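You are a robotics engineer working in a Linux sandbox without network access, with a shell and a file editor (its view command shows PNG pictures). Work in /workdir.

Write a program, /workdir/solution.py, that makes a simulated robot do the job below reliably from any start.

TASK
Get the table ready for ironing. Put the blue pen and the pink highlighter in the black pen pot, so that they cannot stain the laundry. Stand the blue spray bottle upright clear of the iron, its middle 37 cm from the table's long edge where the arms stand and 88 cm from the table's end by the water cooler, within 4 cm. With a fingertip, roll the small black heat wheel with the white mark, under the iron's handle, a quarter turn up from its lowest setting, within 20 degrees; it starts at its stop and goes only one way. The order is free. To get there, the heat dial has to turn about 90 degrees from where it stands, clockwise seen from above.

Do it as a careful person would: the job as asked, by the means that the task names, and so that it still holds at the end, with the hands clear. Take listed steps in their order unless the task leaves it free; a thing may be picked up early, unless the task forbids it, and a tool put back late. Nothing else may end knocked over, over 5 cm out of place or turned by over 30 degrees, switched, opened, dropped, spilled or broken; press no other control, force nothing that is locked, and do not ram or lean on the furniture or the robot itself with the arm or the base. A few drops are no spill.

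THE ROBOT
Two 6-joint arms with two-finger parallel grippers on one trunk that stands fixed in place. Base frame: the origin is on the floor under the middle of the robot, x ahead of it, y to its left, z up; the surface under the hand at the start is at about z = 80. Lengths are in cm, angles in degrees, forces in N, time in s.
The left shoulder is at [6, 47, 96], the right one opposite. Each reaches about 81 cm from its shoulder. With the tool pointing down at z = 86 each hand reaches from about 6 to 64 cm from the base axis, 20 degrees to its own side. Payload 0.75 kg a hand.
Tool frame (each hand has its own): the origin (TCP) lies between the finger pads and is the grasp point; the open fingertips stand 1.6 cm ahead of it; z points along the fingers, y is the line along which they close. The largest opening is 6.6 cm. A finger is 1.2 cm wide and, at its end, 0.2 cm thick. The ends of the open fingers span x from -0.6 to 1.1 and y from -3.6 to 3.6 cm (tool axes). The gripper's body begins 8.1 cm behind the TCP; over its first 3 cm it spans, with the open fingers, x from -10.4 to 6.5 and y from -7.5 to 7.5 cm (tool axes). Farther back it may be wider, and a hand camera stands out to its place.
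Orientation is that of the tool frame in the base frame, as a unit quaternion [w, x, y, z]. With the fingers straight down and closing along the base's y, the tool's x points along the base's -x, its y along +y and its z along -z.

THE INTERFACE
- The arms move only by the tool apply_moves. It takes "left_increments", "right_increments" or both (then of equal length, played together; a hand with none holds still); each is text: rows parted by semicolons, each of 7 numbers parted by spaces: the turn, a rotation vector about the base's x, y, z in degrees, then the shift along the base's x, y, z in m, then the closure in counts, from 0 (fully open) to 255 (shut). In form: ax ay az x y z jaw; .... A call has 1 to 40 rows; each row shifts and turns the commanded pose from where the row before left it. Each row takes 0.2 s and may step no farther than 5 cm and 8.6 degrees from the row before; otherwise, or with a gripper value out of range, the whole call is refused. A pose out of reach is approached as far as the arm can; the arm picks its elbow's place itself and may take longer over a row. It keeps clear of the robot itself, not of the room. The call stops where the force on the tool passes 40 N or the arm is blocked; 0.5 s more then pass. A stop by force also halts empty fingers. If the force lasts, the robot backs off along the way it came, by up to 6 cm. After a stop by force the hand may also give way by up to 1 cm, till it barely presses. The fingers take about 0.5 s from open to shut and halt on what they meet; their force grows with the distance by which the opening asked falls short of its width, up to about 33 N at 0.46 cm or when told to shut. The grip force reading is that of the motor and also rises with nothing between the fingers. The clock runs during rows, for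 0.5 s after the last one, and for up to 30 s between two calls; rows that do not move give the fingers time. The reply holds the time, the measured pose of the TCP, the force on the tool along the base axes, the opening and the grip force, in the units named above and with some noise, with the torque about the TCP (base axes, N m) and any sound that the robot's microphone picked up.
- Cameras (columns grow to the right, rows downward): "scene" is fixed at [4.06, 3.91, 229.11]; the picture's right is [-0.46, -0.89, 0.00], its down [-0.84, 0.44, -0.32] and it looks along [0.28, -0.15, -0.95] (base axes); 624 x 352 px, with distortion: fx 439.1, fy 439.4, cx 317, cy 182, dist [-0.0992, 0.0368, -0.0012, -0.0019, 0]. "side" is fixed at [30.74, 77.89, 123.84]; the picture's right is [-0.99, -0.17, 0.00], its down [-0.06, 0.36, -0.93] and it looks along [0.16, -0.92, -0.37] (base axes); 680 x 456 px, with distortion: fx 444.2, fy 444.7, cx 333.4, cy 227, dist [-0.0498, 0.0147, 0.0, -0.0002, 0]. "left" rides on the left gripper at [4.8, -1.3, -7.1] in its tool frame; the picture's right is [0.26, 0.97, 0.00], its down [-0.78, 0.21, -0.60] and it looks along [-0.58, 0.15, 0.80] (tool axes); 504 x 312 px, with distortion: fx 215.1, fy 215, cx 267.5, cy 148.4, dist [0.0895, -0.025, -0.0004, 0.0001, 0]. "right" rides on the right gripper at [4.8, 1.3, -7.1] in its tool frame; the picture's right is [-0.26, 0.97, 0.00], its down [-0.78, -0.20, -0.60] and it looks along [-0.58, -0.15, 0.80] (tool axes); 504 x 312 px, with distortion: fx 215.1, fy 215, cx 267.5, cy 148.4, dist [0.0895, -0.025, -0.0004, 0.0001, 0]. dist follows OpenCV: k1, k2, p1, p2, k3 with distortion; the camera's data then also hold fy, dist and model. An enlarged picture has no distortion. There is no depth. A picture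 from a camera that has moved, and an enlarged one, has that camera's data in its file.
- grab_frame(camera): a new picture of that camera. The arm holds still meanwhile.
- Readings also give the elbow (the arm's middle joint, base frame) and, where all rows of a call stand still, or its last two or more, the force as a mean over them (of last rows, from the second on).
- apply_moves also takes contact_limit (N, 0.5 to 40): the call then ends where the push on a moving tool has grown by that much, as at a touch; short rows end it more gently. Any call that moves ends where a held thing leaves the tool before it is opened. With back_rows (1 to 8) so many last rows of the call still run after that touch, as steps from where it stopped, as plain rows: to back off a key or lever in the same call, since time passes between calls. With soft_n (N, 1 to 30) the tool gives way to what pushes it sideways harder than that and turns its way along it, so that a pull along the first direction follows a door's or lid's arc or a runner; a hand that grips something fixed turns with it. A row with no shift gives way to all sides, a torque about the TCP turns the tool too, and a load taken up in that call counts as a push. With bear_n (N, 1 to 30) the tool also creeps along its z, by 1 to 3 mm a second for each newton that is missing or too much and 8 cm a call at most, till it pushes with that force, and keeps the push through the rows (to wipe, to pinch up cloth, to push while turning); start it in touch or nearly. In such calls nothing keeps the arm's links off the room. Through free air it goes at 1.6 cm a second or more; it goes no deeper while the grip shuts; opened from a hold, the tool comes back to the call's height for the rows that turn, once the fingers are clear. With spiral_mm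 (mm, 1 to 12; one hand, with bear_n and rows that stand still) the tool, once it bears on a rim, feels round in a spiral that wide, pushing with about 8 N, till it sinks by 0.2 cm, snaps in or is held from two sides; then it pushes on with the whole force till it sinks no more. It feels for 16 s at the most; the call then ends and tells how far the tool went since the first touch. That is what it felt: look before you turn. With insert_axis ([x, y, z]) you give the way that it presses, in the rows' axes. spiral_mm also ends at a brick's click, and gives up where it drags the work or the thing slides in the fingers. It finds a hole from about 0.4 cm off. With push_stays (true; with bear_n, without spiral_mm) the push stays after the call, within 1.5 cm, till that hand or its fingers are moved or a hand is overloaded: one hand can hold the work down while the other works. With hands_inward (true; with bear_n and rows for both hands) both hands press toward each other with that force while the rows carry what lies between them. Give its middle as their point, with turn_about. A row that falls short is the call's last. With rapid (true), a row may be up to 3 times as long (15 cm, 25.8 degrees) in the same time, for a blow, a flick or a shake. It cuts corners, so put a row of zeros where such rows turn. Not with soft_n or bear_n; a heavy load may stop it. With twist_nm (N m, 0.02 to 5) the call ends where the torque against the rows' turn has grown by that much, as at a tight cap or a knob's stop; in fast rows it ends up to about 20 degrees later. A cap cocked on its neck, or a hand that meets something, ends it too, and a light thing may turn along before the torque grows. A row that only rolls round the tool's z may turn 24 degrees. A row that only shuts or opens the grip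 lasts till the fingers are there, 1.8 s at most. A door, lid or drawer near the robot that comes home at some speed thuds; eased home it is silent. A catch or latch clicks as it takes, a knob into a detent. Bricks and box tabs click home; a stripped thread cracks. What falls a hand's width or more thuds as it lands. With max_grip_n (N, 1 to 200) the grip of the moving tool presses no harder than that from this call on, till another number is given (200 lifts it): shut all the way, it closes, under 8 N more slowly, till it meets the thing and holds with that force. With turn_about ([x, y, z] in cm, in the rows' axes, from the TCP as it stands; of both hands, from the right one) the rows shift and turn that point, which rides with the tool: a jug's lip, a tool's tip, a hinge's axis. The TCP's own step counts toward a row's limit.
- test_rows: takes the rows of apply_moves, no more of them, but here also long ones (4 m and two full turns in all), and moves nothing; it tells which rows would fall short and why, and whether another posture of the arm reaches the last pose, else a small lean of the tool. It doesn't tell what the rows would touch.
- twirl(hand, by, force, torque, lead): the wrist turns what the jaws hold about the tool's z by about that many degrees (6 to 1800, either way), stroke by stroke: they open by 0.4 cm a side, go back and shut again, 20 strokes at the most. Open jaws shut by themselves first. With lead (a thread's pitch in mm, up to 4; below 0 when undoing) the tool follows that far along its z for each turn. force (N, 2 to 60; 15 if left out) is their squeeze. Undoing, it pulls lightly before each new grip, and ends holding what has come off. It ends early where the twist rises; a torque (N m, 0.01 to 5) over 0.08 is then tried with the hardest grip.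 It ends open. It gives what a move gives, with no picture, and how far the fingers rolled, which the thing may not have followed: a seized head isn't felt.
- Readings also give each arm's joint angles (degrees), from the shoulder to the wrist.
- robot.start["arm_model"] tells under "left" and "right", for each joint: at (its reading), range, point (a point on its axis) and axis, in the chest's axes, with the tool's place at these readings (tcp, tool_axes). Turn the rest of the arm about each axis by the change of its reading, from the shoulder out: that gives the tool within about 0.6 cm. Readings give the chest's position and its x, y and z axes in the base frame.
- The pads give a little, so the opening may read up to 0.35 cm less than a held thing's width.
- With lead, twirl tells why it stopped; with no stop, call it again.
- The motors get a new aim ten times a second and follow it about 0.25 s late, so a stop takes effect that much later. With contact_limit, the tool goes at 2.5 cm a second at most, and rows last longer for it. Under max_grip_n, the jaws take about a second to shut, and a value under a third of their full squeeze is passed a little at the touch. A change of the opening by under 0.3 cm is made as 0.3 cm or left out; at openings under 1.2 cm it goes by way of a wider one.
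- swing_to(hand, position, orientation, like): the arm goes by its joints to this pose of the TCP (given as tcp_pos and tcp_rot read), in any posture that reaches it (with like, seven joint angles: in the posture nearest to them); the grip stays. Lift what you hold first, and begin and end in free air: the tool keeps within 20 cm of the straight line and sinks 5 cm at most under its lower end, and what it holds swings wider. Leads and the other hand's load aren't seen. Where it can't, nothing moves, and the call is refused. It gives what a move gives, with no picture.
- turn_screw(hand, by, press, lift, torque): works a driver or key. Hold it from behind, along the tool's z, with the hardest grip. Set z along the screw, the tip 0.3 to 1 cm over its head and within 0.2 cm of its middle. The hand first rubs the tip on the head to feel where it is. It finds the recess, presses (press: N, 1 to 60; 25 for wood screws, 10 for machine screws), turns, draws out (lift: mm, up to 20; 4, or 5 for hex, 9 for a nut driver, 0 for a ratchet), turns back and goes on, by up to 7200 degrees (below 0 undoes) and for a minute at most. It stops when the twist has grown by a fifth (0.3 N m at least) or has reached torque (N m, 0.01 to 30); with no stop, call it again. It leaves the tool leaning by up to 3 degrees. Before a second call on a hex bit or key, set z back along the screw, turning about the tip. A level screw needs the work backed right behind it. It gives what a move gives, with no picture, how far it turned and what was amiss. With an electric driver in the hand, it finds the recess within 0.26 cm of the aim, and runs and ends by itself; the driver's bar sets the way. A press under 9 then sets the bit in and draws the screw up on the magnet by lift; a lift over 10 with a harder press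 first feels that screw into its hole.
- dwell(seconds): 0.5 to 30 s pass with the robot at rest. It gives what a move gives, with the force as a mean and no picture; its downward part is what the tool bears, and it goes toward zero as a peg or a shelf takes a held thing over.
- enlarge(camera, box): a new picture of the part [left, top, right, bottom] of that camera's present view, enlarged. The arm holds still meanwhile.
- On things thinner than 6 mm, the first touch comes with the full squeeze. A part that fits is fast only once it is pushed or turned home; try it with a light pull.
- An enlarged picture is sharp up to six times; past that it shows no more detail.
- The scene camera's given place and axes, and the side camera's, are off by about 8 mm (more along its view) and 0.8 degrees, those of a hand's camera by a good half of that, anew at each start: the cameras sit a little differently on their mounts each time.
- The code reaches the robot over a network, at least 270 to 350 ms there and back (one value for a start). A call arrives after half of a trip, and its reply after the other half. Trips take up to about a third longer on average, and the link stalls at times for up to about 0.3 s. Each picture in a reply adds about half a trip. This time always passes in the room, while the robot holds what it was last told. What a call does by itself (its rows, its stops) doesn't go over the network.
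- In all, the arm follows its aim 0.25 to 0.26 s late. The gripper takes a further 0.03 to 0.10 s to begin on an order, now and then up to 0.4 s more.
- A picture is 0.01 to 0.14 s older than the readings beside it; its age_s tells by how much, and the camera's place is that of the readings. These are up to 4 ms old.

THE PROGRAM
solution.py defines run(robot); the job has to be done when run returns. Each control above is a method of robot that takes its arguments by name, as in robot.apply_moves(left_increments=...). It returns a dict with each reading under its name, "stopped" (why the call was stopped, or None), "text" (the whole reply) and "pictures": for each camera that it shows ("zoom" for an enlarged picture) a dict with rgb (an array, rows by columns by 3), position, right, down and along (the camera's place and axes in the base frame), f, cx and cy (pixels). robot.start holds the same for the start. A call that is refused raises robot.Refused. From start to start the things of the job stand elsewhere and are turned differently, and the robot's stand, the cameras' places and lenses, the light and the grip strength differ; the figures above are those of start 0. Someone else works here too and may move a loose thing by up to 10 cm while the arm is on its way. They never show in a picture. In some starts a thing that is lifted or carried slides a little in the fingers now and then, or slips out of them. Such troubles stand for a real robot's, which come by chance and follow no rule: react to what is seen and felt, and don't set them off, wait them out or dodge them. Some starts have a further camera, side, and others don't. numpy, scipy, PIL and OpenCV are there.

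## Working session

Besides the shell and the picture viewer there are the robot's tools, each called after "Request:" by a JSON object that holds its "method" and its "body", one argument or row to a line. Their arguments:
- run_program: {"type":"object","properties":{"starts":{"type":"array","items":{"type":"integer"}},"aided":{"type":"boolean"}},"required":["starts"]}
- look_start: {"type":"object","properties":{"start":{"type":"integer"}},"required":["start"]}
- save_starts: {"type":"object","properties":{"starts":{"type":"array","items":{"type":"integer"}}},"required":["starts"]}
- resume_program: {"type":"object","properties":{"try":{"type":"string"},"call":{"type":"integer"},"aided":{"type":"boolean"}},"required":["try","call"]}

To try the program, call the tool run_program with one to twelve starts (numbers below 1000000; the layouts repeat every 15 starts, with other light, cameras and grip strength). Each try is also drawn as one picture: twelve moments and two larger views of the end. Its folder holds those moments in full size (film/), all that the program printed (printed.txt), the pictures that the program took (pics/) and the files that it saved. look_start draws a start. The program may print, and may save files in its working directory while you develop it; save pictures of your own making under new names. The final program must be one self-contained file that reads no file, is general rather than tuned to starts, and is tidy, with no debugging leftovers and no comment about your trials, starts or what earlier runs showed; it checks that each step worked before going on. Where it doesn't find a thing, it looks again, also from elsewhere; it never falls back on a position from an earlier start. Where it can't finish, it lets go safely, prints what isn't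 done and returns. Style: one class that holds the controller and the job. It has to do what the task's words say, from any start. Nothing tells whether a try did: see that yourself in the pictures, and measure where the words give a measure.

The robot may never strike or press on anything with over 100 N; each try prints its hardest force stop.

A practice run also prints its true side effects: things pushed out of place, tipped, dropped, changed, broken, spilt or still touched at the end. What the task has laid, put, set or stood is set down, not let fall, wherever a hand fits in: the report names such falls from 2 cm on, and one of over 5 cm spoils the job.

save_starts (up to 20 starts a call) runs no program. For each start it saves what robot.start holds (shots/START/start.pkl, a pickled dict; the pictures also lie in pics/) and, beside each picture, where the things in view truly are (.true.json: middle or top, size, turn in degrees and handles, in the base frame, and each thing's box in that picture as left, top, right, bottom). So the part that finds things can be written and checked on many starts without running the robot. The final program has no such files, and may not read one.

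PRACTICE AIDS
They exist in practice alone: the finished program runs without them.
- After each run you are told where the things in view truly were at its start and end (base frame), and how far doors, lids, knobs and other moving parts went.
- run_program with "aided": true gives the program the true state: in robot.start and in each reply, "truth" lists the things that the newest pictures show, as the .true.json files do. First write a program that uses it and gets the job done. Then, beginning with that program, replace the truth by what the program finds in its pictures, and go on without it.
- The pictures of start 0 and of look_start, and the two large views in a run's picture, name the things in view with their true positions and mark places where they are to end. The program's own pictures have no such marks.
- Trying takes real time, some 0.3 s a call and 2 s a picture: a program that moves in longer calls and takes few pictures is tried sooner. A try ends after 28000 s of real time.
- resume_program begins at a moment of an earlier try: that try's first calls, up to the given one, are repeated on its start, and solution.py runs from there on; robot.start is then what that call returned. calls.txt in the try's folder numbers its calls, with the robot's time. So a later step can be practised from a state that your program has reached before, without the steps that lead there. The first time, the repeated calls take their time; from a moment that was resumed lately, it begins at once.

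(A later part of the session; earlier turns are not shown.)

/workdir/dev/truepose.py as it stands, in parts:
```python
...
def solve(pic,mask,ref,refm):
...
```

View /workdir/v/a.png

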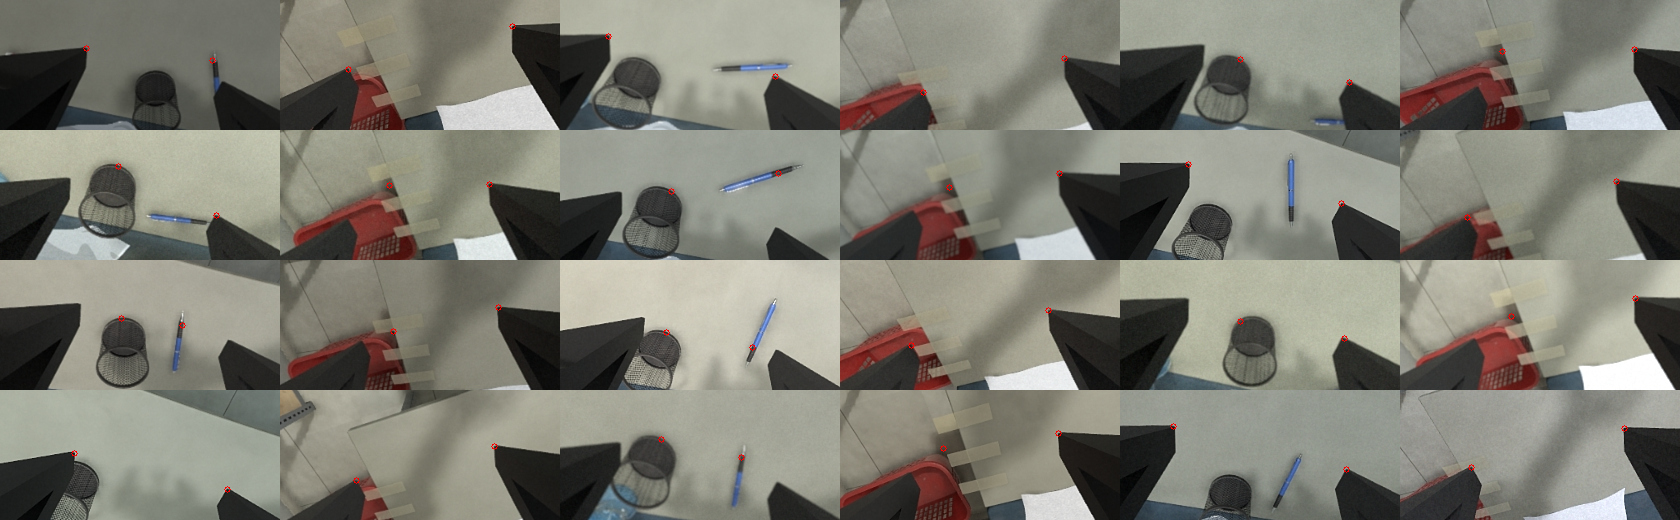

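```bash
cd /workdir; mkdir -p parts; cat > parts/00_head.py <<'E'
"""Get the table ready for ironing.

Lengths are in cm and angles in degrees, in the robot's base frame. A pose is a
4 x 4 matrix. The readings and the cameras' given places are a few degrees off,
so the program first calibrates them against each other; all poses after that
are the corrected ones.
"""
import itertools

import cv2
import numpy as np
from scipy import ndimage
from scipy.optimize import least_squares
from scipy.spatial.transform import Rotation

HANDS = ("left", "right")
JOINTS = [0, 1, 3, 4, 5, 6]  # the third of the seven readings is no joint
INWARD = {"left": -1.0, "right": 1.0}  # sign of a heading toward the other arm
UP = np.array([0.0, 0.0, 1.0])
TABLE_Z = 80.0

FULL_OPENING = 6.6
TIP_Z = 1.6  # the fingertips, ahead of the TCP
TIP_CORNER = np.array([0.6, 3.35, TIP_Z])  # an open finger's corner nearest its camera


def pose(rotation, position):
    matrix = np.eye(4)
    matrix[:3, :3], matrix[:3, 3] = rotation, position
    return matrix


def turn(vector):
    """The rotation matrix of a rotation vector in degrees."""
    return cv2.Rodrigues(np.radians(np.asarray(vector, float)))[0]


def apply(matrix, points):
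    return np.asarray(points) @ matrix[:3, :3].T + matrix[:3, 3]


def shifted(matrix, shift):
    return pose(matrix[:3, :3], matrix[:3, 3] + shift)


def unit(vector):
    return vector / np.linalg.norm(vector, axis=-1, keepdims=True)


def level(heading):
    """The horizontal unit vector with this heading."""
    return np.array([np.cos(np.radians(heading)), np.sin(np.radians(heading)), 0.0])


def heading_of(vector):
    return np.degrees(np.arctan2(vector[1], vector[0]))


def wrap(angle):
    return (angle + 180.0) % 360.0 - 180.0


def aim(heading, pitch, roll=0.0):
    """A tool orientation; with no roll its camera is below or behind the fingers."""
    return turn([0, 0, heading]) @ turn([0, 90.0 + pitch, 0]) @ turn([0, 0, roll])


class IroningJob:
    """Controls both arms and does the job."""

    def __init__(self, robot):
        self.robot = robot
        self.readings = robot.start
        self.arms = {hand: self.arm_at_zero(hand) for hand in HANDS}
        self.joint_error = {hand: np.zeros(6) for hand in HANDS}
        self.camera_error = {camera: np.zeros(6) for camera in HANDS + ("scene",)}
        self.opening = {hand: FULL_OPENING for hand in HANDS}
        self.finger_mask = {}
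E
cat > parts/10_kin.py <<'E'

    # ------------------------------------------------------------- kinematics

    def arm_at_zero(self, hand):
        """The arm's model, in the base frame and with all joints at zero."""
        start = self.robot.start
        model = start["arm_model"][hand]
        chest = pose(np.array(start["chest axes"]).T, start["chest position"])
        axes = unit(np.array(model["axis"])[JOINTS])
        points = np.array(model["point"])[JOINTS]
        links = [chest @ link for link in self.chain(axes, points, -np.array(model["at"])[JOINTS])]
        return {
            "axes": np.array([link[:3, :3] @ axis for link, axis in zip(links, axes)]),
            "points": np.array([apply(link, point) for link, point in zip(links, points)]),
            "tool": links[-1] @ pose(Rotation.from_matrix(np.array(model["tool_axes"]).T).as_matrix(), model["tcp"]),
            "range": np.array(model["range"])[JOINTS],
        }

    @staticmethod
    def chain(axes, points, angles):
        """How each link moves when the joints turn by these angles."""
        links, link = [], np.eye(4)
        for axis, point, angle in zip(axes, points, angles):
            rotation = turn(axis * angle)
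            link = link @ pose(rotation, point - rotation @ point)
            links.append(link)
        return links

    def forward(self, hand, angles):
        arm = self.arms[hand]
        return self.chain(arm["axes"], arm["points"], angles)[-1] @ arm["tool"]

    def inverse(self, hand, target):
        """Joint angles for a tool pose, with the forearm rolled least, or None."""
        arm = self.arms[hand]
        shoulder, elbow, wrist = arm["points"][[1, 2, 4]]
        reach = apply(target @ np.linalg.inv(arm["tool"]), wrist) - shoulder
        upper, lower = np.linalg.norm(elbow - shoulder), np.linalg.norm(wrist - elbow)
        cosine = (reach @ reach - upper**2 - lower**2) / (2 * upper * lower)
        if abs(cosine) > 1:
            return None
        bend = np.arccos(cosine)
        lean = np.arctan2(np.hypot(*reach[:2]), reach[2]) - np.arctan2(lower * np.sin(bend), upper + lower * cosine)
        crank = np.arctan2(*(elbow - shoulder)[[0, 2]])
        heading, lift, fold = heading_of(reach), np.degrees(lean - crank), np.degrees(bend + crank)
        rest = (turn([0, 0, heading]) @ turn([0, lift + fold, 0])).T @ target[:3, :3] @ arm["tool"][:3, :3].T
        roll = 0.0 if np.hypot(*rest[:2, 2]) < 0.02 else (heading_of(rest[:, 2]) + 90) % 180 - 90
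        rest = turn([0, 0, -roll]) @ rest
        pitch = np.degrees(np.arctan2(rest[0, 2], rest[2, 2]))
        spin = heading_of((turn([0, -pitch, 0]) @ rest)[:, 0])
        angles = np.array([heading, lift, fold, roll, pitch, spin]) * np.sign(arm["axes"].sum(axis=1))
        low, high = arm["range"].T
        return angles if np.all((angles > low + 4) & (angles < high - 4)) else None

    def shoulder(self, hand):
        return self.arms[hand]["points"][1]

    def read_angles(self, hand):
        return np.array(self.readings[hand + "_joint angles"])[JOINTS]

    def correction(self, hand, angles, error):
        """What carries a pose that is read at these joint angles to the real one."""
        return self.forward(hand, angles + error) @ np.linalg.inv(self.forward(hand, angles))

    def read_tool(self, hand):
        rotation = Rotation.from_quat(self.readings[hand + "_tcp_rot"], scalar_first=True)
        return pose(rotation.as_matrix(), self.readings[hand + "_tcp_pos"])

    def tool(self, hand):
        """The tool's present pose."""
        return self.correction(hand, self.read_angles(hand), self.joint_error[hand]) @ self.read_tool(hand)

    def posture(self, hand, radius, heading, height, pitch, roll=0.0):
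        """A tool pose in the arm's own plane; heading and roll count inward."""
        heading *= INWARD[hand]
        position = self.shoulder(hand) * [1, 1, 0] + radius * level(heading) + height * UP
        return pose(aim(heading, pitch, roll * INWARD[hand]), position)
E
cat > parts/20_pics.py <<'E'

    # --------------------------------------------------------------- pictures

    def picture(self, camera, reply):
        """A reply's picture with its lens, its given pose and the arm's readings."""
        given = reply["pictures"].get("zoom") or reply["pictures"][camera]
        axes = np.stack([given["right"], given["down"], given["along"]], axis=1)
        picture = {
            "camera": camera,
            "rgb": np.asarray(given["rgb"]),
            "lens": np.array([[given["f"], 0, given["cx"]], [0, given.get("fy", given["f"]), given["cy"]], [0, 0, 1.0]]),
            "dist": np.asarray(given.get("dist", np.zeros(5)), float),
            "given": pose(Rotation.from_matrix(axes).as_matrix(), given["position"]),
        }
        if camera in HANDS:
            picture.update(angles=self.read_angles(camera), tool=self.read_tool(camera))
        picture["pose"] = self.camera_pose(picture, self.camera_error, self.joint_error)
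        return picture

    def camera_pose(self, picture, camera_error, joint_error):
        camera = picture["camera"]
        mounted = picture["given"] @ pose(turn(camera_error[camera][:3]), camera_error[camera][3:])
        if camera in HANDS:
            return self.correction(camera, picture["angles"], joint_error[camera]) @ mounted
        return mounted

    def look(self, camera):
        return self.picture(camera, self.robot.grab_frame(camera=camera))

    def zoom(self, camera, centre, times):
        """An enlarged picture round a pixel of the camera's plain picture."""
        size = np.array(self.robot.start["pictures"][camera]["rgb"].shape[1::-1])
        half = size / (2 * times)
        centre = np.clip(centre, half, size - half)
        box = [int(round(edge)) for edge in np.r_[centre - half, centre + half]]
        return self.picture(camera, self.robot.enlarge(camera=camera, box=box))

    @staticmethod
    def project(picture, points):
        """The pixels that show these points; far outside for points out of view."""
        local = apply(np.linalg.inv(picture["pose"]), points)
        flat = local[..., :2] / np.maximum(local[..., 2:], 1e-3)
        x, y = flat[..., 0], flat[..., 1]
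        k1, k2, p1, p2, _ = picture["dist"]
        r2 = np.minimum(x * x + y * y, 2.5)
        gain = 1 + k1 * r2 + k2 * r2 * r2
        bent = np.stack([x * gain + 2 * p1 * x * y + p2 * (r2 + 2 * x * x),
                         y * gain + p1 * (r2 + 2 * y * y) + 2 * p2 * x * y], axis=-1)
        return np.clip(bent * np.diag(picture["lens"])[:2] + picture["lens"][:2, 2], -1e4, 1e4)

    @staticmethod
    def rays(picture, pixels):
        """The directions, in the camera's axes, in which these pixels look."""
        flat = cv2.undistortPoints(np.asarray(pixels, float).reshape(-1, 1, 2), picture["lens"], picture["dist"])
        return np.c_[flat[:, 0], np.ones(len(flat))]

    @staticmethod
    def meet(camera_pose, rays, height=TABLE_Z):
        """Where rays of a camera meet a horizontal plane."""
        rays = rays @ camera_pose[:3, :3].T
        return camera_pose[:3, 3] + rays * (height - camera_pose[2, 3]) / rays[..., 2:]

    @staticmethod
    def grid(low, high, step, height=TABLE_Z):
        """Points on a horizontal plane: rows run along x and columns along y."""
        x, y = np.meshgrid(np.arange(low[0], high[0], step), np.arange(low[1], high[1], step), indexing="ij")
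        return np.stack([x, y, np.full_like(x, height)], axis=-1)

    def sample(self, pictures, points):
        """The colours seen at a 2-D array of points, and where any picture shows them.

        Later pictures go before earlier ones.
        """
        colours = np.zeros(points.shape, np.float32)
        seen = np.zeros(points.shape[:2], bool)
        for picture in pictures:
            pixels = self.project(picture, points).astype(np.float32)
            clear = picture.get("clear", np.ones(picture["rgb"].shape[:2], bool))
            shown = cv2.remap(clear.astype(np.float32), pixels, None, cv2.INTER_LINEAR) > 0.99
            colours[shown] = cv2.remap(picture["rgb"].astype(np.float32), pixels, None, cv2.INTER_LINEAR)[shown]
            seen |= shown
        return colours, seen
E
cat > dev/caltest.py <<'E'
import sys,pickle,time,types; sys.path.insert(0,'dev')
src=''.join(open('parts/'+f).read() for f in('00_head.py','10_kin.py','20_pics.py','30_cal.py')); exec(src)
np.set_printoptions(precision=2,suppress=True,linewidth=200)
log=pickle.load(open(sys.argv[1]+'/log.pkl','rb'))
J=IroningJob(types.SimpleNamespace(start=log[0])); tiles=[]; views={'left':[],'right':[]}
for d in log[1:]:
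    if 'left_tcp_pos' in d: J.readings=d
    elif d['tag'].startswith(('zoom scene','grab scene')): tiles.append(J.picture('scene',d))
    else: h=d['tag'].split()[1]; views[h].append(J.picture(h,d))
for h in HANDS:
    e=[]
    for v in views[h]:
        q=J.inverse(h,J.forward(h,v['angles'])); e.append(np.abs(q-v['angles']).max() if q is not None else -1)
    print('ik',np.array(e))
use=eval(sys.argv[2]); t=time.time()
J.calibrate(tiles,{h:[views[h][i] for i in use] for h in HANDS}); print(time.time()-t)
print(J.joint_error,J.camera_error,sep='\n')
# per picture residual pose
for h in HANDS:
    for i,v in enumerate(views[h]):
        v['pose']=J.camera_pose(v,J.camera_error,J.joint_error); v['clear']=~J.finger_mask[h]
        m=J.match(v,tiles,2.0)
        if len(m[0])<15: continue
        def f(x):
            P=v['pose']@pose(turn(x[:3]),x[3:]); return np.r_[np.einsum('nij,nj->ni',m[2],(J.meet(P,m[0])-J.meet(tiles[0]['pose'],m[1]))[:,:2]).ravel()/.15,x[:3]/.5,x[3:]/.3]
        r=least_squares(f,np.zeros(6),loss='cauchy'); e0=np.linalg.norm(f(np.zeros(6))[:-6].reshape(-1,2),axis=1)*.15; e1=np.linalg.norm(r.fun[:-6].reshape(-1,2),axis=1)*.15
        print(h[0],i,'*' if i in use else ' ',v['angles'].round(0),len(e0),'%.2f %.2f'%(np.median(e0),np.median(e1)),(v['pose'][:3,:3]@r.x[:3]).round(1),(v['pose'][:3,:3]@r.x[3:]).round(1))
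E
cat > parts/30_cal.py <<'E'

    # ------------------------------------------------------------ calibration

    def texture(self, pictures, points):
        """The table top's faint pattern at grid points, and where it is seen."""
        colours, seen = self.sample(pictures, points)
        weight = seen.astype(np.float32)
        grey = np.log(colours.mean(axis=2) + 10) * weight
        fine, coarse = (cv2.GaussianBlur(grey, (0, 0), s) / (cv2.GaussianBlur(weight, (0, 0), s) + 1e-6) for s in (1.2, 4))
        return np.tanh((fine - coarse) / 0.012) * weight, seen

    def match(self, view, overview, search):
        """Patches of the table top that a hand camera and the scene camera both show.

        Gives the rays of both cameras, and weights that count a patch on a straight
        edge only across it.
        """
        step, half = 0.25, 12
        reach = int(search / step)
        foot = view["pose"][:3, 3]
        points = self.grid(foot - 50, foot + 50, step)
        own, seen = self.texture([view], points)
        whole, known = self.texture(overview, points)
        seen &= np.linalg.norm(points - foot, axis=2) < 1.9 * (foot[2] - TABLE_Z)
        here, there, weights = [], [], []
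        for i, j in itertools.product(range(half + reach, len(points) - half - reach, 10), repeat=2):
            patch = np.s_[i - half:i + half + 1, j - half:j + half + 1]
            if not (seen[patch].all() and known[patch].all()):
                continue
            window = whole[i - half - reach:i + half + reach + 1, j - half - reach:j + half + reach + 1]
            score = cv2.matchTemplate(window, own[patch], cv2.TM_CCOEFF_NORMED)
            a, b = np.unravel_index(score.argmax(), score.shape)
            if score[a, b] < 0.45 or not (0 < a < 2 * reach and 0 < b < 2 * reach):
                continue
            top = score[a - 1:a + 2, b - 1:b + 2]
            slope = np.array([top[2, 1] - top[0, 1], top[1, 2] - top[1, 0]]) / 2
            cross = (top[2, 2] + top[0, 0] - top[0, 2] - top[2, 0]) / 4
            curve = -np.array([[top[:, 1] @ [1, -2, 1], cross], [cross, top[1] @ [1, -2, 1]]])
            values, vectors = np.linalg.eigh(curve)
            offset = np.array([a, b]) - reach + np.clip(np.linalg.solve(curve + 0.003 * np.eye(2), slope), -1, 1)
            here.append(points[i, j])
            there.append(points[i, j] + np.r_[offset * step, 0])
            weights.append(np.clip(values[:, None] / 0.06 - 0.1, 0, 1) * vectors.T)
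        return (apply(np.linalg.inv(view["pose"]), np.reshape(here, (-1, 3))),
                apply(np.linalg.inv(overview[0]["pose"]), np.reshape(there, (-1, 3))),
                np.reshape(weights, (-1, 2, 2)))

    def find_fingertips(self, hand, views):
        """The open fingers are what stays dark in all views; gives rays to their corners."""
        brightest = np.max([view["rgb"].max(axis=2) for view in views], axis=0)
        in_tool = dict(views[0], pose=np.linalg.inv(views[0]["tool"]) @ views[0]["given"])
        labels, _ = ndimage.label(ndimage.binary_opening(brightest < 100, iterations=2))
        sizes = np.bincount(labels.ravel())
        fingers = (labels > 0) & (sizes[labels] > 2000)
        self.finger_mask[hand] = ndimage.binary_dilation(ndimage.binary_closing(fingers, iterations=3) | fingers, iterations=4)
        return None

    def calibrate(self, overview, views):
        """Fit the joints' and cameras' errors so that all pictures agree on the table top."""
        tips = {hand: self.find_fingertips(hand, views[hand]) for hand in HANDS}
        hand_views = [dict(view, clear=~self.finger_mask[hand]) for hand in HANDS for view in views[hand]]
        spread = np.r_[np.tile([1.0, 2.0, 2.0, 3.0, 2.0, 3.0], 2), np.tile([0.4, 0.4, 0.4, 0.5, 0.5, 0.5], 2),
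                       0.6, 0.6, 0.6, 0.6, 0.6, 1.0]

        def unpack(values):
            parts = values.reshape(5, 6)
            return dict(zip(HANDS + ("scene",), parts[2:])), dict(zip(HANDS, parts[:2]))

        def misses(values):
            errors = unpack(values)
            scene = self.camera_pose(overview[0], *errors)
            return np.concatenate([
                np.einsum("nij,nj->ni", weights, (self.meet(self.camera_pose(view, *errors), own) - self.meet(scene, theirs))[:, :2])
                for view, (own, theirs, weights) in zip(hand_views, matches)])

        values = np.zeros(30)
        for search, tolerances in ((6.0, (2.0, 1.0, 0.5)), (2.5, (0.5, 0.3)), (1.25, (0.3, 0.2))):
            matches = [self.match(view, overview, search) for view in hand_views]
            for tolerance in np.repeat(tolerances, 3):
                trust = 1 / (1 + (misses(values) ** 2).sum(axis=1, keepdims=True) / tolerance**2) / (3 * tolerance)
                values = least_squares(lambda v: np.r_[(trust * misses(v)).ravel(), v / spread], values, max_nfev=2).x
            self.camera_error, self.joint_error = unpack(values)
            for picture in overview + hand_views:
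                picture["pose"] = self.camera_pose(picture, self.camera_error, self.joint_error)
            e = np.linalg.norm(misses(values), axis=1); print(search, len(e), np.percentile(e, [25, 50, 75]))
E
python dev/caltest.py runs/003_start3 "[0,2,5,9,10,11,17]"
```

```text
ik [0.01 0.01 0.01 0.01 0.01 0.02 0.02 0.01 0.01 0.01 0.02 0.02 0.01 0.01 0.01 0.01 0.01 0.01 0.01 0.01 0.01]
ik [0.01 0.03 0.01 0.01 0.01 0.04 0.01 0.02 0.02 0.02 0.03 0.03 0.01 0.01 0.01 0.03 0.03 0.03 0.03 0.01 0.01]
6.0 2627 [0.13 0.26 0.71]
2.5 2449 [0.1  0.2  0.41]
1.25 2254 [0.09 0.18 0.33]
14.033121347427368
{'left': array([ 0.97,  0.55, -0.46, -3.89, -0.46,  2.72]), 'right': array([ 0.8 ,  0.89, -1.17, -1.11, -0.7 ,  1.35])}
{'left': array([ 0.12, -0.05, -0.12,  0.26,  0.05, -0.17]), 'right': array([-0.13,  0.22,  0.17,  0.34, -0.06, -0.36]), 'scene': array([ 0.85, -0.25,  0.34,  0.1 , -0.37, -0.35])}
l 0 * [ 30.   1.  76.   1. 103.   0.] 214 0.11 0.13 [0.2 0.4 0.1] [ 0.3 -0.1  0.2]
l 1   [ 30.   1.  76.  -0. 102.  90.] 137 0.15 0.10 [0.  0.3 0.1] [ 0.3 -0.2  0.2]
l 2 * [ 29.   2.  75.   1. 104. -90.] 150 0.21 0.18 [ 0.9  0.5 -0.1] [ 0.5 -0.6  0.2]
l 3   [34. 15. 73.  1. 92. -1.] 160 0.14 0.17 [0.3 0.9 0.3] [ 0.5 -0.3  0.2]
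l 4   [ 40.  37.  38.   1. 105.  -0.] 141 0.22 0.15 [0.5 0.4 0.2] [ 0.3 -0.4 -0.1]
l 5 * [40. 28. 57.  0. 86. 60.] 116 0.15 0.11 [ 0.5 -0.3  0.1] [-0.  -0.3 -0.3]
l 6   [ 40.  28.  55.   1.  89. -60.] 71 0.29 0.22 [0.4 0.3 0.3] [ 0.2 -0.2 -0.1]
l 7   [  35.    5.   90.    0.   68. -120.] 83 0.23 0.17 [ 0.3 -0.3  0.3] [-0.3 -0.3 -0.2]
l 8   [  36.    8.   80.   -1.   64. -164.] 130 0.26 0.18 [ 0.5 -1.   0.1] [-0.6 -0.5  0.1]
l 9 * [  35.   13.   83.   -1.   41. -164.] 155 0.16 0.15 [-0.   0.  -0.1] [0. 0. 0.]
l 10 * [  35.   25.   70.   -1.   32. -165.] 136 0.25 0.23 [-0.3  0.1  0.3] [-0.   0.2 -0.1]
l 11 * [  20.   30.   57.   -1.   50. -164.] 199 0.34 0.32 [-0.3  2.1  0.4] [ 1.3  0.5 -0. ]
l 12   [ 20.  15.  84.   2.  40. -92.] 78 0.56 0.16 [0.1 1.9 0.3] [0.7 0.8 0.4]
l 13   [35. 20. 64.  1. 66. -1.] 83 0.36 0.19 [0.1 0.2 0.2] [ 0.3 -0.  -0.4]
l 14   [35. 46. 16.  1. 95. -1.] 123 0.35 0.22 [-0.1  2.  -0.2] [1.1 0.5 0.7]
l 15   [37. 11. 90. -8. 36. 97.] 111 0.26 0.15 [ 0.9 -0.1  0.2] [ 0.2 -0.5 -0.7]
l 16   [ 36.  11.  87.  -4.  43. 168.] 117 0.13 0.11 [0.1 0.1 0. ] [ 0.1 -0.1 -0.2]
l 17 * [ 26.  22.  75.  -4.  33. 168.] 213 0.26 0.18 [0.5 0.1 0.3] [ 0.1 -0.3 -0.2]
l 18   [ 26.   9.  84.  -3.  81. 141.] 60 0.33 0.25 [-1.1  1.2  0.7] [0.8 0.5 0.4]
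l 19   [24. 12. 94.  1. 70. -1.] 66 0.15 0.07 [-0.1 -0.3 -0.3] [-0.2  0.  -0.1]
l 20   [29. -3. 84.  1. 98. -1.] 207 0.18 0.16 [0.3 0.3 0.1] [ 0.2 -0.3  0.1]
r 0 * [ 30.   2.  76.  -1. 102.   1.] 151 0.11 0.10 [-0.1 -0.2 -0.2] [-0.1  0.2 -0.1]
r 1   [ 30.   2.  75.  -1. 104.  90.] 56 0.37 0.18 [-1.9  0.7 -0.5] [ 0.6  1.6 -0.6]
r 2 * [ 30.   2.  76.   1. 103. -90.] 165 0.12 0.12 [-0.2  0.1 -0.1] [0.1 0.1 0.1]
r 3   [35. 16. 72. -1. 92.  0.] 144 0.12 0.13 [-0.2 -0.  -0.2] [-0.   0.3  0. ]
r 4   [ 40.  39.  35.  -1. 106.   0.] 133 0.18 0.17 [-0.4  0.  -0.2] [0.  0.4 0. ]
r 5 * [40. 30. 55. -1. 89. 60.] 53 0.24 0.19 [-0.8 -2.5 -1.1] [-0.6  0.6 -1.6]
r 6   [ 40.  28.  57.   0.  87. -60.] 123 0.19 0.16 [-0.7  0.2 -0.3] [0.1 0.4 0.2]
r 7   [  35.    4.   92.    1.   66. -120.] 89 0.17 0.17 [ 0.3  0.3 -0.1] [ 0.2 -0.2 -0.1]
r 8   [  35.    8.   81.    1.   63. -165.] 156 0.10 0.09 [ 0.   0.  -0.1] [ 0. -0. -0.]
r 9 * [  35.   13.   84.    2.   40. -167.] 188 0.11 0.10 [0.2 0.3 0. ] [ 0.2 -0.1 -0. ]
r 10 * [  34.   25.   71.    2.   31. -168.] 160 0.23 0.19 [0.9 1.  0.3] [ 0.7 -0.5 -0.3]
r 11 * [  20.   30.   58.    1.   48. -166.] 192 0.22 0.16 [-1.3  0.5 -0. ] [0.3 0.7 0.3]
r 12   [ 20.  14.  85.   2.  38. -92.] 38 0.32 0.15 [-1.  -0.7 -0.3] [-0.3  0.5  0. ]
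r 13   [35. 21. 63. -1. 67.  0.] 83 0.34 0.28 [-0.7  3.1  0.4] [2.1 0.3 1.3]
r 14   [35. 47. 14. -1. 96.  0.] 75 1.63 0.23 [1.5 0.5 0.3] [ 1.5 -0.1  0.3]
r 15   [37. 11. 88. -7. 39. 97.] 94 0.21 0.16 [ 0.  -0.3 -0.2] [-0.1  0.1  0. ]
r 16   [ 35.  11.  86.  -1.  44. 165.] 141 0.15 0.14 [ 0.1 -0.1 -0.2] [-0.1  0.   0. ]
r 17 * [ 25.  22.  74.  -0.  34. 165.] 265 0.23 0.19 [-0.9  1.3  0.2] [0.9 0.5 0.5]
r 18   [ 26.  10.  83.  -2.  82. 141.] 61 0.15 0.13 [-0.3 -0.5  0.3] [-0.4  0.4 -0.1]
r 19   [25. 13. 94. -1. 70.  0.] 47 0.24 0.09 [-0.2  0.  -0. ] [-0.2  0.2  0. ]
r 20   [29. -3. 83. -1. 98. -1.] 131 0.13 0.12 [-0.3 -0.  -0.1] [-0.   0.2 -0.1]
```

```bash
cd /workdir; ls; ls parts dev runs; wc -l parts/*; cat parts/00_head.py parts/10_kin.py
```

```text
dev
parts
pics
runs
shots
solution.py
start0
summ.py
v
dev:
base0.py
caltest.py
e1.py
e2.py
e3.py
fitarm.py
mos.py
noise.py
tips.py
truepose.py

parts:
00_head.py
10_kin.py
20_pics.py
30_cal.py

runs:
002_start7
003_start13
003_start3
003_start4
004_start1
   78 parts/00_head.py
   77 parts/10_kin.py
   82 parts/20_pics.py
   85 parts/30_cal.py
  322 total
"""Get the table ready for ironing.

Lengths are in cm and angles in degrees, in the robot's base frame. A pose is a
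4 x 4 matrix. The readings and the cameras' given places are a few degrees off,
so the program first calibrates them against each other; all poses after that
are the corrected ones.
"""
import itertools

import cv2
import numpy as np
from scipy import ndimage
from scipy.optimize import least_squares
from scipy.spatial.transform import Rotation

HANDS = ("left", "right")
JOINTS = [0, 1, 3, 4, 5, 6]  # the third of the seven readings is no joint
INWARD = {"left": -1.0, "right": 1.0}  # sign of a heading toward the other arm
UP = np.array([0.0, 0.0, 1.0])
TABLE_Z = 80.0

FULL_OPENING = 6.6
TIP_Z = 1.6  # the fingertips, ahead of the TCP
TIP_CORNER = np.array([0.6, 3.35, TIP_Z])  # an open finger's corner nearest its camera


def pose(rotation, position):
    matrix = np.eye(4)
    matrix[:3, :3], matrix[:3, 3] = rotation, position
    return matrix


def turn(vector):
    """The rotation matrix of a rotation vector in degrees."""
    return cv2.Rodrigues(np.radians(np.asarray(vector, float)))[0]


def apply(matrix, points):
    return np.asarray(points) @ matrix[:3, :3].T + matrix[:3, 3]


def shifted(matrix, shift):
    return pose(matrix[:3, :3], matrix[:3, 3] + shift)


def unit(vector):
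    return vector / np.linalg.norm(vector, axis=-1, keepdims=True)


def level(heading):
    """The horizontal unit vector with this heading."""
    return np.array([np.cos(np.radians(heading)), np.sin(np.radians(heading)), 0.0])


def heading_of(vector):
    return np.degrees(np.arctan2(vector[1], vector[0]))


def wrap(angle):
    return (angle + 180.0) % 360.0 - 180.0


def aim(heading, pitch, roll=0.0):
    """A tool orientation; with no roll its camera is below or behind the fingers."""
    return turn([0, 0, heading]) @ turn([0, 90.0 + pitch, 0]) @ turn([0, 0, roll])


class IroningJob:
    """Controls both arms and does the job."""

    def __init__(self, robot):
        self.robot = robot
        self.readings = robot.start
        self.arms = {hand: self.arm_at_zero(hand) for hand in HANDS}
        self.joint_error = {hand: np.zeros(6) for hand in HANDS}
        self.camera_error = {camera: np.zeros(6) for camera in HANDS + ("scene",)}
        self.opening = {hand: FULL_OPENING for hand in HANDS}
        self.finger_mask = {}

    # ------------------------------------------------------------- kinematics

    def arm_at_zero(self, hand):
        """The arm's model, in the base frame and with all joints at zero."""
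        start = self.robot.start
        model = start["arm_model"][hand]
        chest = pose(np.array(start["chest axes"]).T, start["chest position"])
        axes = unit(np.array(model["axis"])[JOINTS])
        points = np.array(model["point"])[JOINTS]
        links = [chest @ link for link in self.chain(axes, points, -np.array(model["at"])[JOINTS])]
        return {
            "axes": np.array([link[:3, :3] @ axis for link, axis in zip(links, axes)]),
            "points": np.array([apply(link, point) for link, point in zip(links, points)]),
            "tool": links[-1] @ pose(Rotation.from_matrix(np.array(model["tool_axes"]).T).as_matrix(), model["tcp"]),
            "range": np.array(model["range"])[JOINTS],
        }

    @staticmethod
    def chain(axes, points, angles):
        """How each link moves when the joints turn by these angles."""
        links, link = [], np.eye(4)
        for axis, point, angle in zip(axes, points, angles):
            rotation = turn(axis * angle)
            link = link @ pose(rotation, point - rotation @ point)
            links.append(link)
        return links

    def forward(self, hand, angles):
        arm = self.arms[hand]
        return self.chain(arm["axes"], arm["points"], angles)[-1] @ arm["tool"]

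    def inverse(self, hand, target):
        """Joint angles for a tool pose, with the forearm rolled least, or None."""
        arm = self.arms[hand]
        shoulder, elbow, wrist = arm["points"][[1, 2, 4]]
        reach = apply(target @ np.linalg.inv(arm["tool"]), wrist) - shoulder
        upper, lower = np.linalg.norm(elbow - shoulder), np.linalg.norm(wrist - elbow)
        cosine = (reach @ reach - upper**2 - lower**2) / (2 * upper * lower)
        if abs(cosine) > 1:
            return None
        bend = np.arccos(cosine)
        lean = np.arctan2(np.hypot(*reach[:2]), reach[2]) - np.arctan2(lower * np.sin(bend), upper + lower * cosine)
        crank = np.arctan2(*(elbow - shoulder)[[0, 2]])
        heading, lift, fold = heading_of(reach), np.degrees(lean - crank), np.degrees(bend + crank)
        rest = (turn([0, 0, heading]) @ turn([0, lift + fold, 0])).T @ target[:3, :3] @ arm["tool"][:3, :3].T
        roll = 0.0 if np.hypot(*rest[:2, 2]) < 0.02 else (heading_of(rest[:, 2]) + 90) % 180 - 90
        rest = turn([0, 0, -roll]) @ rest
        pitch = np.degrees(np.arctan2(rest[0, 2], rest[2, 2]))
        spin = heading_of((turn([0, -pitch, 0]) @ rest)[:, 0])
        angles = np.array([heading, lift, fold, roll, pitch, spin]) * np.sign(arm["axes"].sum(axis=1))
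        low, high = arm["range"].T
        return angles if np.all((angles > low + 4) & (angles < high - 4)) else None

    def shoulder(self, hand):
        return self.arms[hand]["points"][1]

    def read_angles(self, hand):
        return np.array(self.readings[hand + "_joint angles"])[JOINTS]

    def correction(self, hand, angles, error):
        """What carries a pose that is read at these joint angles to the real one."""
        return self.forward(hand, angles + error) @ np.linalg.inv(self.forward(hand, angles))

    def read_tool(self, hand):
        rotation = Rotation.from_quat(self.readings[hand + "_tcp_rot"], scalar_first=True)
        return pose(rotation.as_matrix(), self.readings[hand + "_tcp_pos"])

    def tool(self, hand):
        """The tool's present pose."""
        return self.correction(hand, self.read_angles(hand), self.joint_error[hand]) @ self.read_tool(hand)

    def posture(self, hand, radius, heading, height, pitch, roll=0.0):
        """A tool pose in the arm's own plane; heading and roll count inward."""
        heading *= INWARD[hand]
        position = self.shoulder(hand) * [1, 1, 0] + radius * level(heading) + height * UP
        return pose(aim(heading, pitch, roll * INWARD[hand]), position)
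```

```bash
cd /workdir; cat parts/20_pics.py parts/30_cal.py; cat dev/caltest.py
```

```text
    # --------------------------------------------------------------- pictures

    def picture(self, camera, reply):
        """A reply's picture with its lens, its given pose and the arm's readings."""
        given = reply["pictures"].get("zoom") or reply["pictures"][camera]
        axes = np.stack([given["right"], given["down"], given["along"]], axis=1)
        picture = {
            "camera": camera,
            "rgb": np.asarray(given["rgb"]),
            "lens": np.array([[given["f"], 0, given["cx"]], [0, given.get("fy", given["f"]), given["cy"]], [0, 0, 1.0]]),
            "dist": np.asarray(given.get("dist", np.zeros(5)), float),
            "given": pose(Rotation.from_matrix(axes).as_matrix(), given["position"]),
        }
        if camera in HANDS:
            picture.update(angles=self.read_angles(camera), tool=self.read_tool(camera))
        picture["pose"] = self.camera_pose(picture, self.camera_error, self.joint_error)
        return picture

    def camera_pose(self, picture, camera_error, joint_error):
        camera = picture["camera"]
        mounted = picture["given"] @ pose(turn(camera_error[camera][:3]), camera_error[camera][3:])
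        if camera in HANDS:
            return self.correction(camera, picture["angles"], joint_error[camera]) @ mounted
        return mounted

    def look(self, camera):
        return self.picture(camera, self.robot.grab_frame(camera=camera))

    def zoom(self, camera, centre, times):
        """An enlarged picture round a pixel of the camera's plain picture."""
        size = np.array(self.robot.start["pictures"][camera]["rgb"].shape[1::-1])
        half = size / (2 * times)
        centre = np.clip(centre, half, size - half)
        box = [int(round(edge)) for edge in np.r_[centre - half, centre + half]]
        return self.picture(camera, self.robot.enlarge(camera=camera, box=box))

    @staticmethod
    def project(picture, points):
        """The pixels that show these points; far outside for points out of view."""
        local = apply(np.linalg.inv(picture["pose"]), points)
        flat = local[..., :2] / np.maximum(local[..., 2:], 1e-3)
        x, y = flat[..., 0], flat[..., 1]
        k1, k2, p1, p2, _ = picture["dist"]
        r2 = np.minimum(x * x + y * y, 2.5)
        gain = 1 + k1 * r2 + k2 * r2 * r2
        bent = np.stack([x * gain + 2 * p1 * x * y + p2 * (r2 + 2 * x * x),
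                         y * gain + p1 * (r2 + 2 * y * y) + 2 * p2 * x * y], axis=-1)
        return np.clip(bent * np.diag(picture["lens"])[:2] + picture["lens"][:2, 2], -1e4, 1e4)

    @staticmethod
    def rays(picture, pixels):
        """The directions, in the camera's axes, in which these pixels look."""
        flat = cv2.undistortPoints(np.asarray(pixels, float).reshape(-1, 1, 2), picture["lens"], picture["dist"])
        return np.c_[flat[:, 0], np.ones(len(flat))]

    @staticmethod
    def meet(camera_pose, rays, height=TABLE_Z):
        """Where rays of a camera meet a horizontal plane."""
        rays = rays @ camera_pose[:3, :3].T
        return camera_pose[:3, 3] + rays * (height - camera_pose[2, 3]) / rays[..., 2:]

    @staticmethod
    def grid(low, high, step, height=TABLE_Z):
        """Points on a horizontal plane: rows run along x and columns along y."""
        x, y = np.meshgrid(np.arange(low[0], high[0], step), np.arange(low[1], high[1], step), indexing="ij")
        return np.stack([x, y, np.full_like(x, height)], axis=-1)

    def sample(self, pictures, points):
        """The colours seen at a 2-D array of points, and where any picture shows them.

        Later pictures go before earlier ones.
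        """
        colours = np.zeros(points.shape, np.float32)
        seen = np.zeros(points.shape[:2], bool)
        for picture in pictures:
            pixels = self.project(picture, points).astype(np.float32)
            clear = picture.get("clear", np.ones(picture["rgb"].shape[:2], bool))
            shown = cv2.remap(clear.astype(np.float32), pixels, None, cv2.INTER_LINEAR) > 0.99
            colours[shown] = cv2.remap(picture["rgb"].astype(np.float32), pixels, None, cv2.INTER_LINEAR)[shown]
            seen |= shown
        return colours, seen

    # ------------------------------------------------------------ calibration

    def texture(self, pictures, points):
        """The table top's faint pattern at grid points, and where it is seen."""
        colours, seen = self.sample(pictures, points)
        weight = seen.astype(np.float32)
        grey = np.log(colours.mean(axis=2) + 10) * weight
        fine, coarse = (cv2.GaussianBlur(grey, (0, 0), s) / (cv2.GaussianBlur(weight, (0, 0), s) + 1e-6) for s in (1.2, 4))
        return np.tanh((fine - coarse) / 0.012) * weight, seen

    def match(self, view, overview, search):
        """Patches of the table top that a hand camera and the scene camera both show.

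        Gives the rays of both cameras, and weights that count a patch on a straight
        edge only across it.
        """
        step, half = 0.25, 12
        reach = int(search / step)
        foot = view["pose"][:3, 3]
        points = self.grid(foot - 50, foot + 50, step)
        own, seen = self.texture([view], points)
        whole, known = self.texture(overview, points)
        seen &= np.linalg.norm(points - foot, axis=2) < 1.9 * (foot[2] - TABLE_Z)
        here, there, weights = [], [], []
        for i, j in itertools.product(range(half + reach, len(points) - half - reach, 10), repeat=2):
            patch = np.s_[i - half:i + half + 1, j - half:j + half + 1]
            if not (seen[patch].all() and known[patch].all()):
                continue
            window = whole[i - half - reach:i + half + reach + 1, j - half - reach:j + half + reach + 1]
            score = cv2.matchTemplate(window, own[patch], cv2.TM_CCOEFF_NORMED)
            a, b = np.unravel_index(score.argmax(), score.shape)
            if score[a, b] < 0.45 or not (0 < a < 2 * reach and 0 < b < 2 * reach):
                continue
            top = score[a - 1:a + 2, b - 1:b + 2]
            slope = np.array([top[2, 1] - top[0, 1], top[1, 2] - top[1, 0]]) / 2
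            cross = (top[2, 2] + top[0, 0] - top[0, 2] - top[2, 0]) / 4
            curve = -np.array([[top[:, 1] @ [1, -2, 1], cross], [cross, top[1] @ [1, -2, 1]]])
            values, vectors = np.linalg.eigh(curve)
            offset = np.array([a, b]) - reach + np.clip(np.linalg.solve(curve + 0.003 * np.eye(2), slope), -1, 1)
            here.append(points[i, j])
            there.append(points[i, j] + np.r_[offset * step, 0])
            weights.append(np.clip(values[:, None] / 0.06 - 0.1, 0, 1) * vectors.T)
        return (apply(np.linalg.inv(view["pose"]), np.reshape(here, (-1, 3))),
                apply(np.linalg.inv(overview[0]["pose"]), np.reshape(there, (-1, 3))),
                np.reshape(weights, (-1, 2, 2)))

    def find_fingertips(self, hand, views):
        """The open fingers are what stays dark in all views; gives rays to their corners."""
        brightest = np.max([view["rgb"].max(axis=2) for view in views], axis=0)
        in_tool = dict(views[0], pose=np.linalg.inv(views[0]["tool"]) @ views[0]["given"])
        labels, _ = ndimage.label(ndimage.binary_opening(brightest < 100, iterations=2))
        sizes = np.bincount(labels.ravel())
        fingers = (labels > 0) & (sizes[labels] > 2000)
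        self.finger_mask[hand] = ndimage.binary_dilation(ndimage.binary_closing(fingers, iterations=3) | fingers, iterations=4)
        return None

    def calibrate(self, overview, views):
        """Fit the joints' and cameras' errors so that all pictures agree on the table top."""
        tips = {hand: self.find_fingertips(hand, views[hand]) for hand in HANDS}
        hand_views = [dict(view, clear=~self.finger_mask[hand]) for hand in HANDS for view in views[hand]]
        spread = np.r_[np.tile([1.0, 2.0, 2.0, 3.0, 2.0, 3.0], 2), np.tile([0.4, 0.4, 0.4, 0.5, 0.5, 0.5], 2),
                       0.6, 0.6, 0.6, 0.6, 0.6, 1.0]

        def unpack(values):
            parts = values.reshape(5, 6)
            return dict(zip(HANDS + ("scene",), parts[2:])), dict(zip(HANDS, parts[:2]))

        def misses(values):
            errors = unpack(values)
            scene = self.camera_pose(overview[0], *errors)
            return np.concatenate([
                np.einsum("nij,nj->ni", weights, (self.meet(self.camera_pose(view, *errors), own) - self.meet(scene, theirs))[:, :2])
                for view, (own, theirs, weights) in zip(hand_views, matches)])

        values = np.zeros(30)
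        for search, tolerances in ((6.0, (2.0, 1.0, 0.5)), (2.5, (0.5, 0.3)), (1.25, (0.3, 0.2))):
            matches = [self.match(view, overview, search) for view in hand_views]
            for tolerance in np.repeat(tolerances, 3):
                trust = 1 / (1 + (misses(values) ** 2).sum(axis=1, keepdims=True) / tolerance**2) / (3 * tolerance)
                values = least_squares(lambda v: np.r_[(trust * misses(v)).ravel(), v / spread], values, max_nfev=2).x
            self.camera_error, self.joint_error = unpack(values)
            for picture in overview + hand_views:
                picture["pose"] = self.camera_pose(picture, self.camera_error, self.joint_error)
            e = np.linalg.norm(misses(values), axis=1); print(search, len(e), np.percentile(e, [25, 50, 75]))
import sys,pickle,time,types; sys.path.insert(0,'dev')
src=''.join(open('parts/'+f).read() for f in('00_head.py','10_kin.py','20_pics.py','30_cal.py')); exec(src)
np.set_printoptions(precision=2,suppress=True,linewidth=200)
log=pickle.load(open(sys.argv[1]+'/log.pkl','rb'))
J=IroningJob(types.SimpleNamespace(start=log[0])); tiles=[]; views={'left':[],'right':[]}
for d in log[1:]:
    if 'left_tcp_pos' in d: J.readings=d
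    elif d['tag'].startswith(('zoom scene','grab scene')): tiles.append(J.picture('scene',d))
    else: h=d['tag'].split()[1]; views[h].append(J.picture(h,d))
for h in HANDS:
    e=[]
    for v in views[h]:
        q=J.inverse(h,J.forward(h,v['angles'])); e.append(np.abs(q-v['angles']).max() if q is not None else -1)
    print('ik',np.array(e))
use=eval(sys.argv[2]); t=time.time()
J.calibrate(tiles,{h:[views[h][i] for i in use] for h in HANDS}); print(time.time()-t)
print(J.joint_error,J.camera_error,sep='\n')
# per picture residual pose
for h in HANDS:
    for i,v in enumerate(views[h]):
        v['pose']=J.camera_pose(v,J.camera_error,J.joint_error); v['clear']=~J.finger_mask[h]
        m=J.match(v,tiles,2.0)
        if len(m[0])<15: continue
        def f(x):
            P=v['pose']@pose(turn(x[:3]),x[3:]); return np.r_[np.einsum('nij,nj->ni',m[2],(J.meet(P,m[0])-J.meet(tiles[0]['pose'],m[1]))[:,:2]).ravel()/.15,x[:3]/.5,x[3:]/.3]
        r=least_squares(f,np.zeros(6),loss='cauchy'); e0=np.linalg.norm(f(np.zeros(6))[:-6].reshape(-1,2),axis=1)*.15; e1=np.linalg.norm(r.fun[:-6].reshape(-1,2),axis=1)*.15
        print(h[0],i,'*' if i in use else ' ',v['angles'].round(0),len(e0),'%.2f %.2f'%(np.median(e0),np.median(e1)),(v['pose'][:3,:3]@r.x[:3]).round(1),(v['pose'][:3,:3]@r.x[3:]).round(1))
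```

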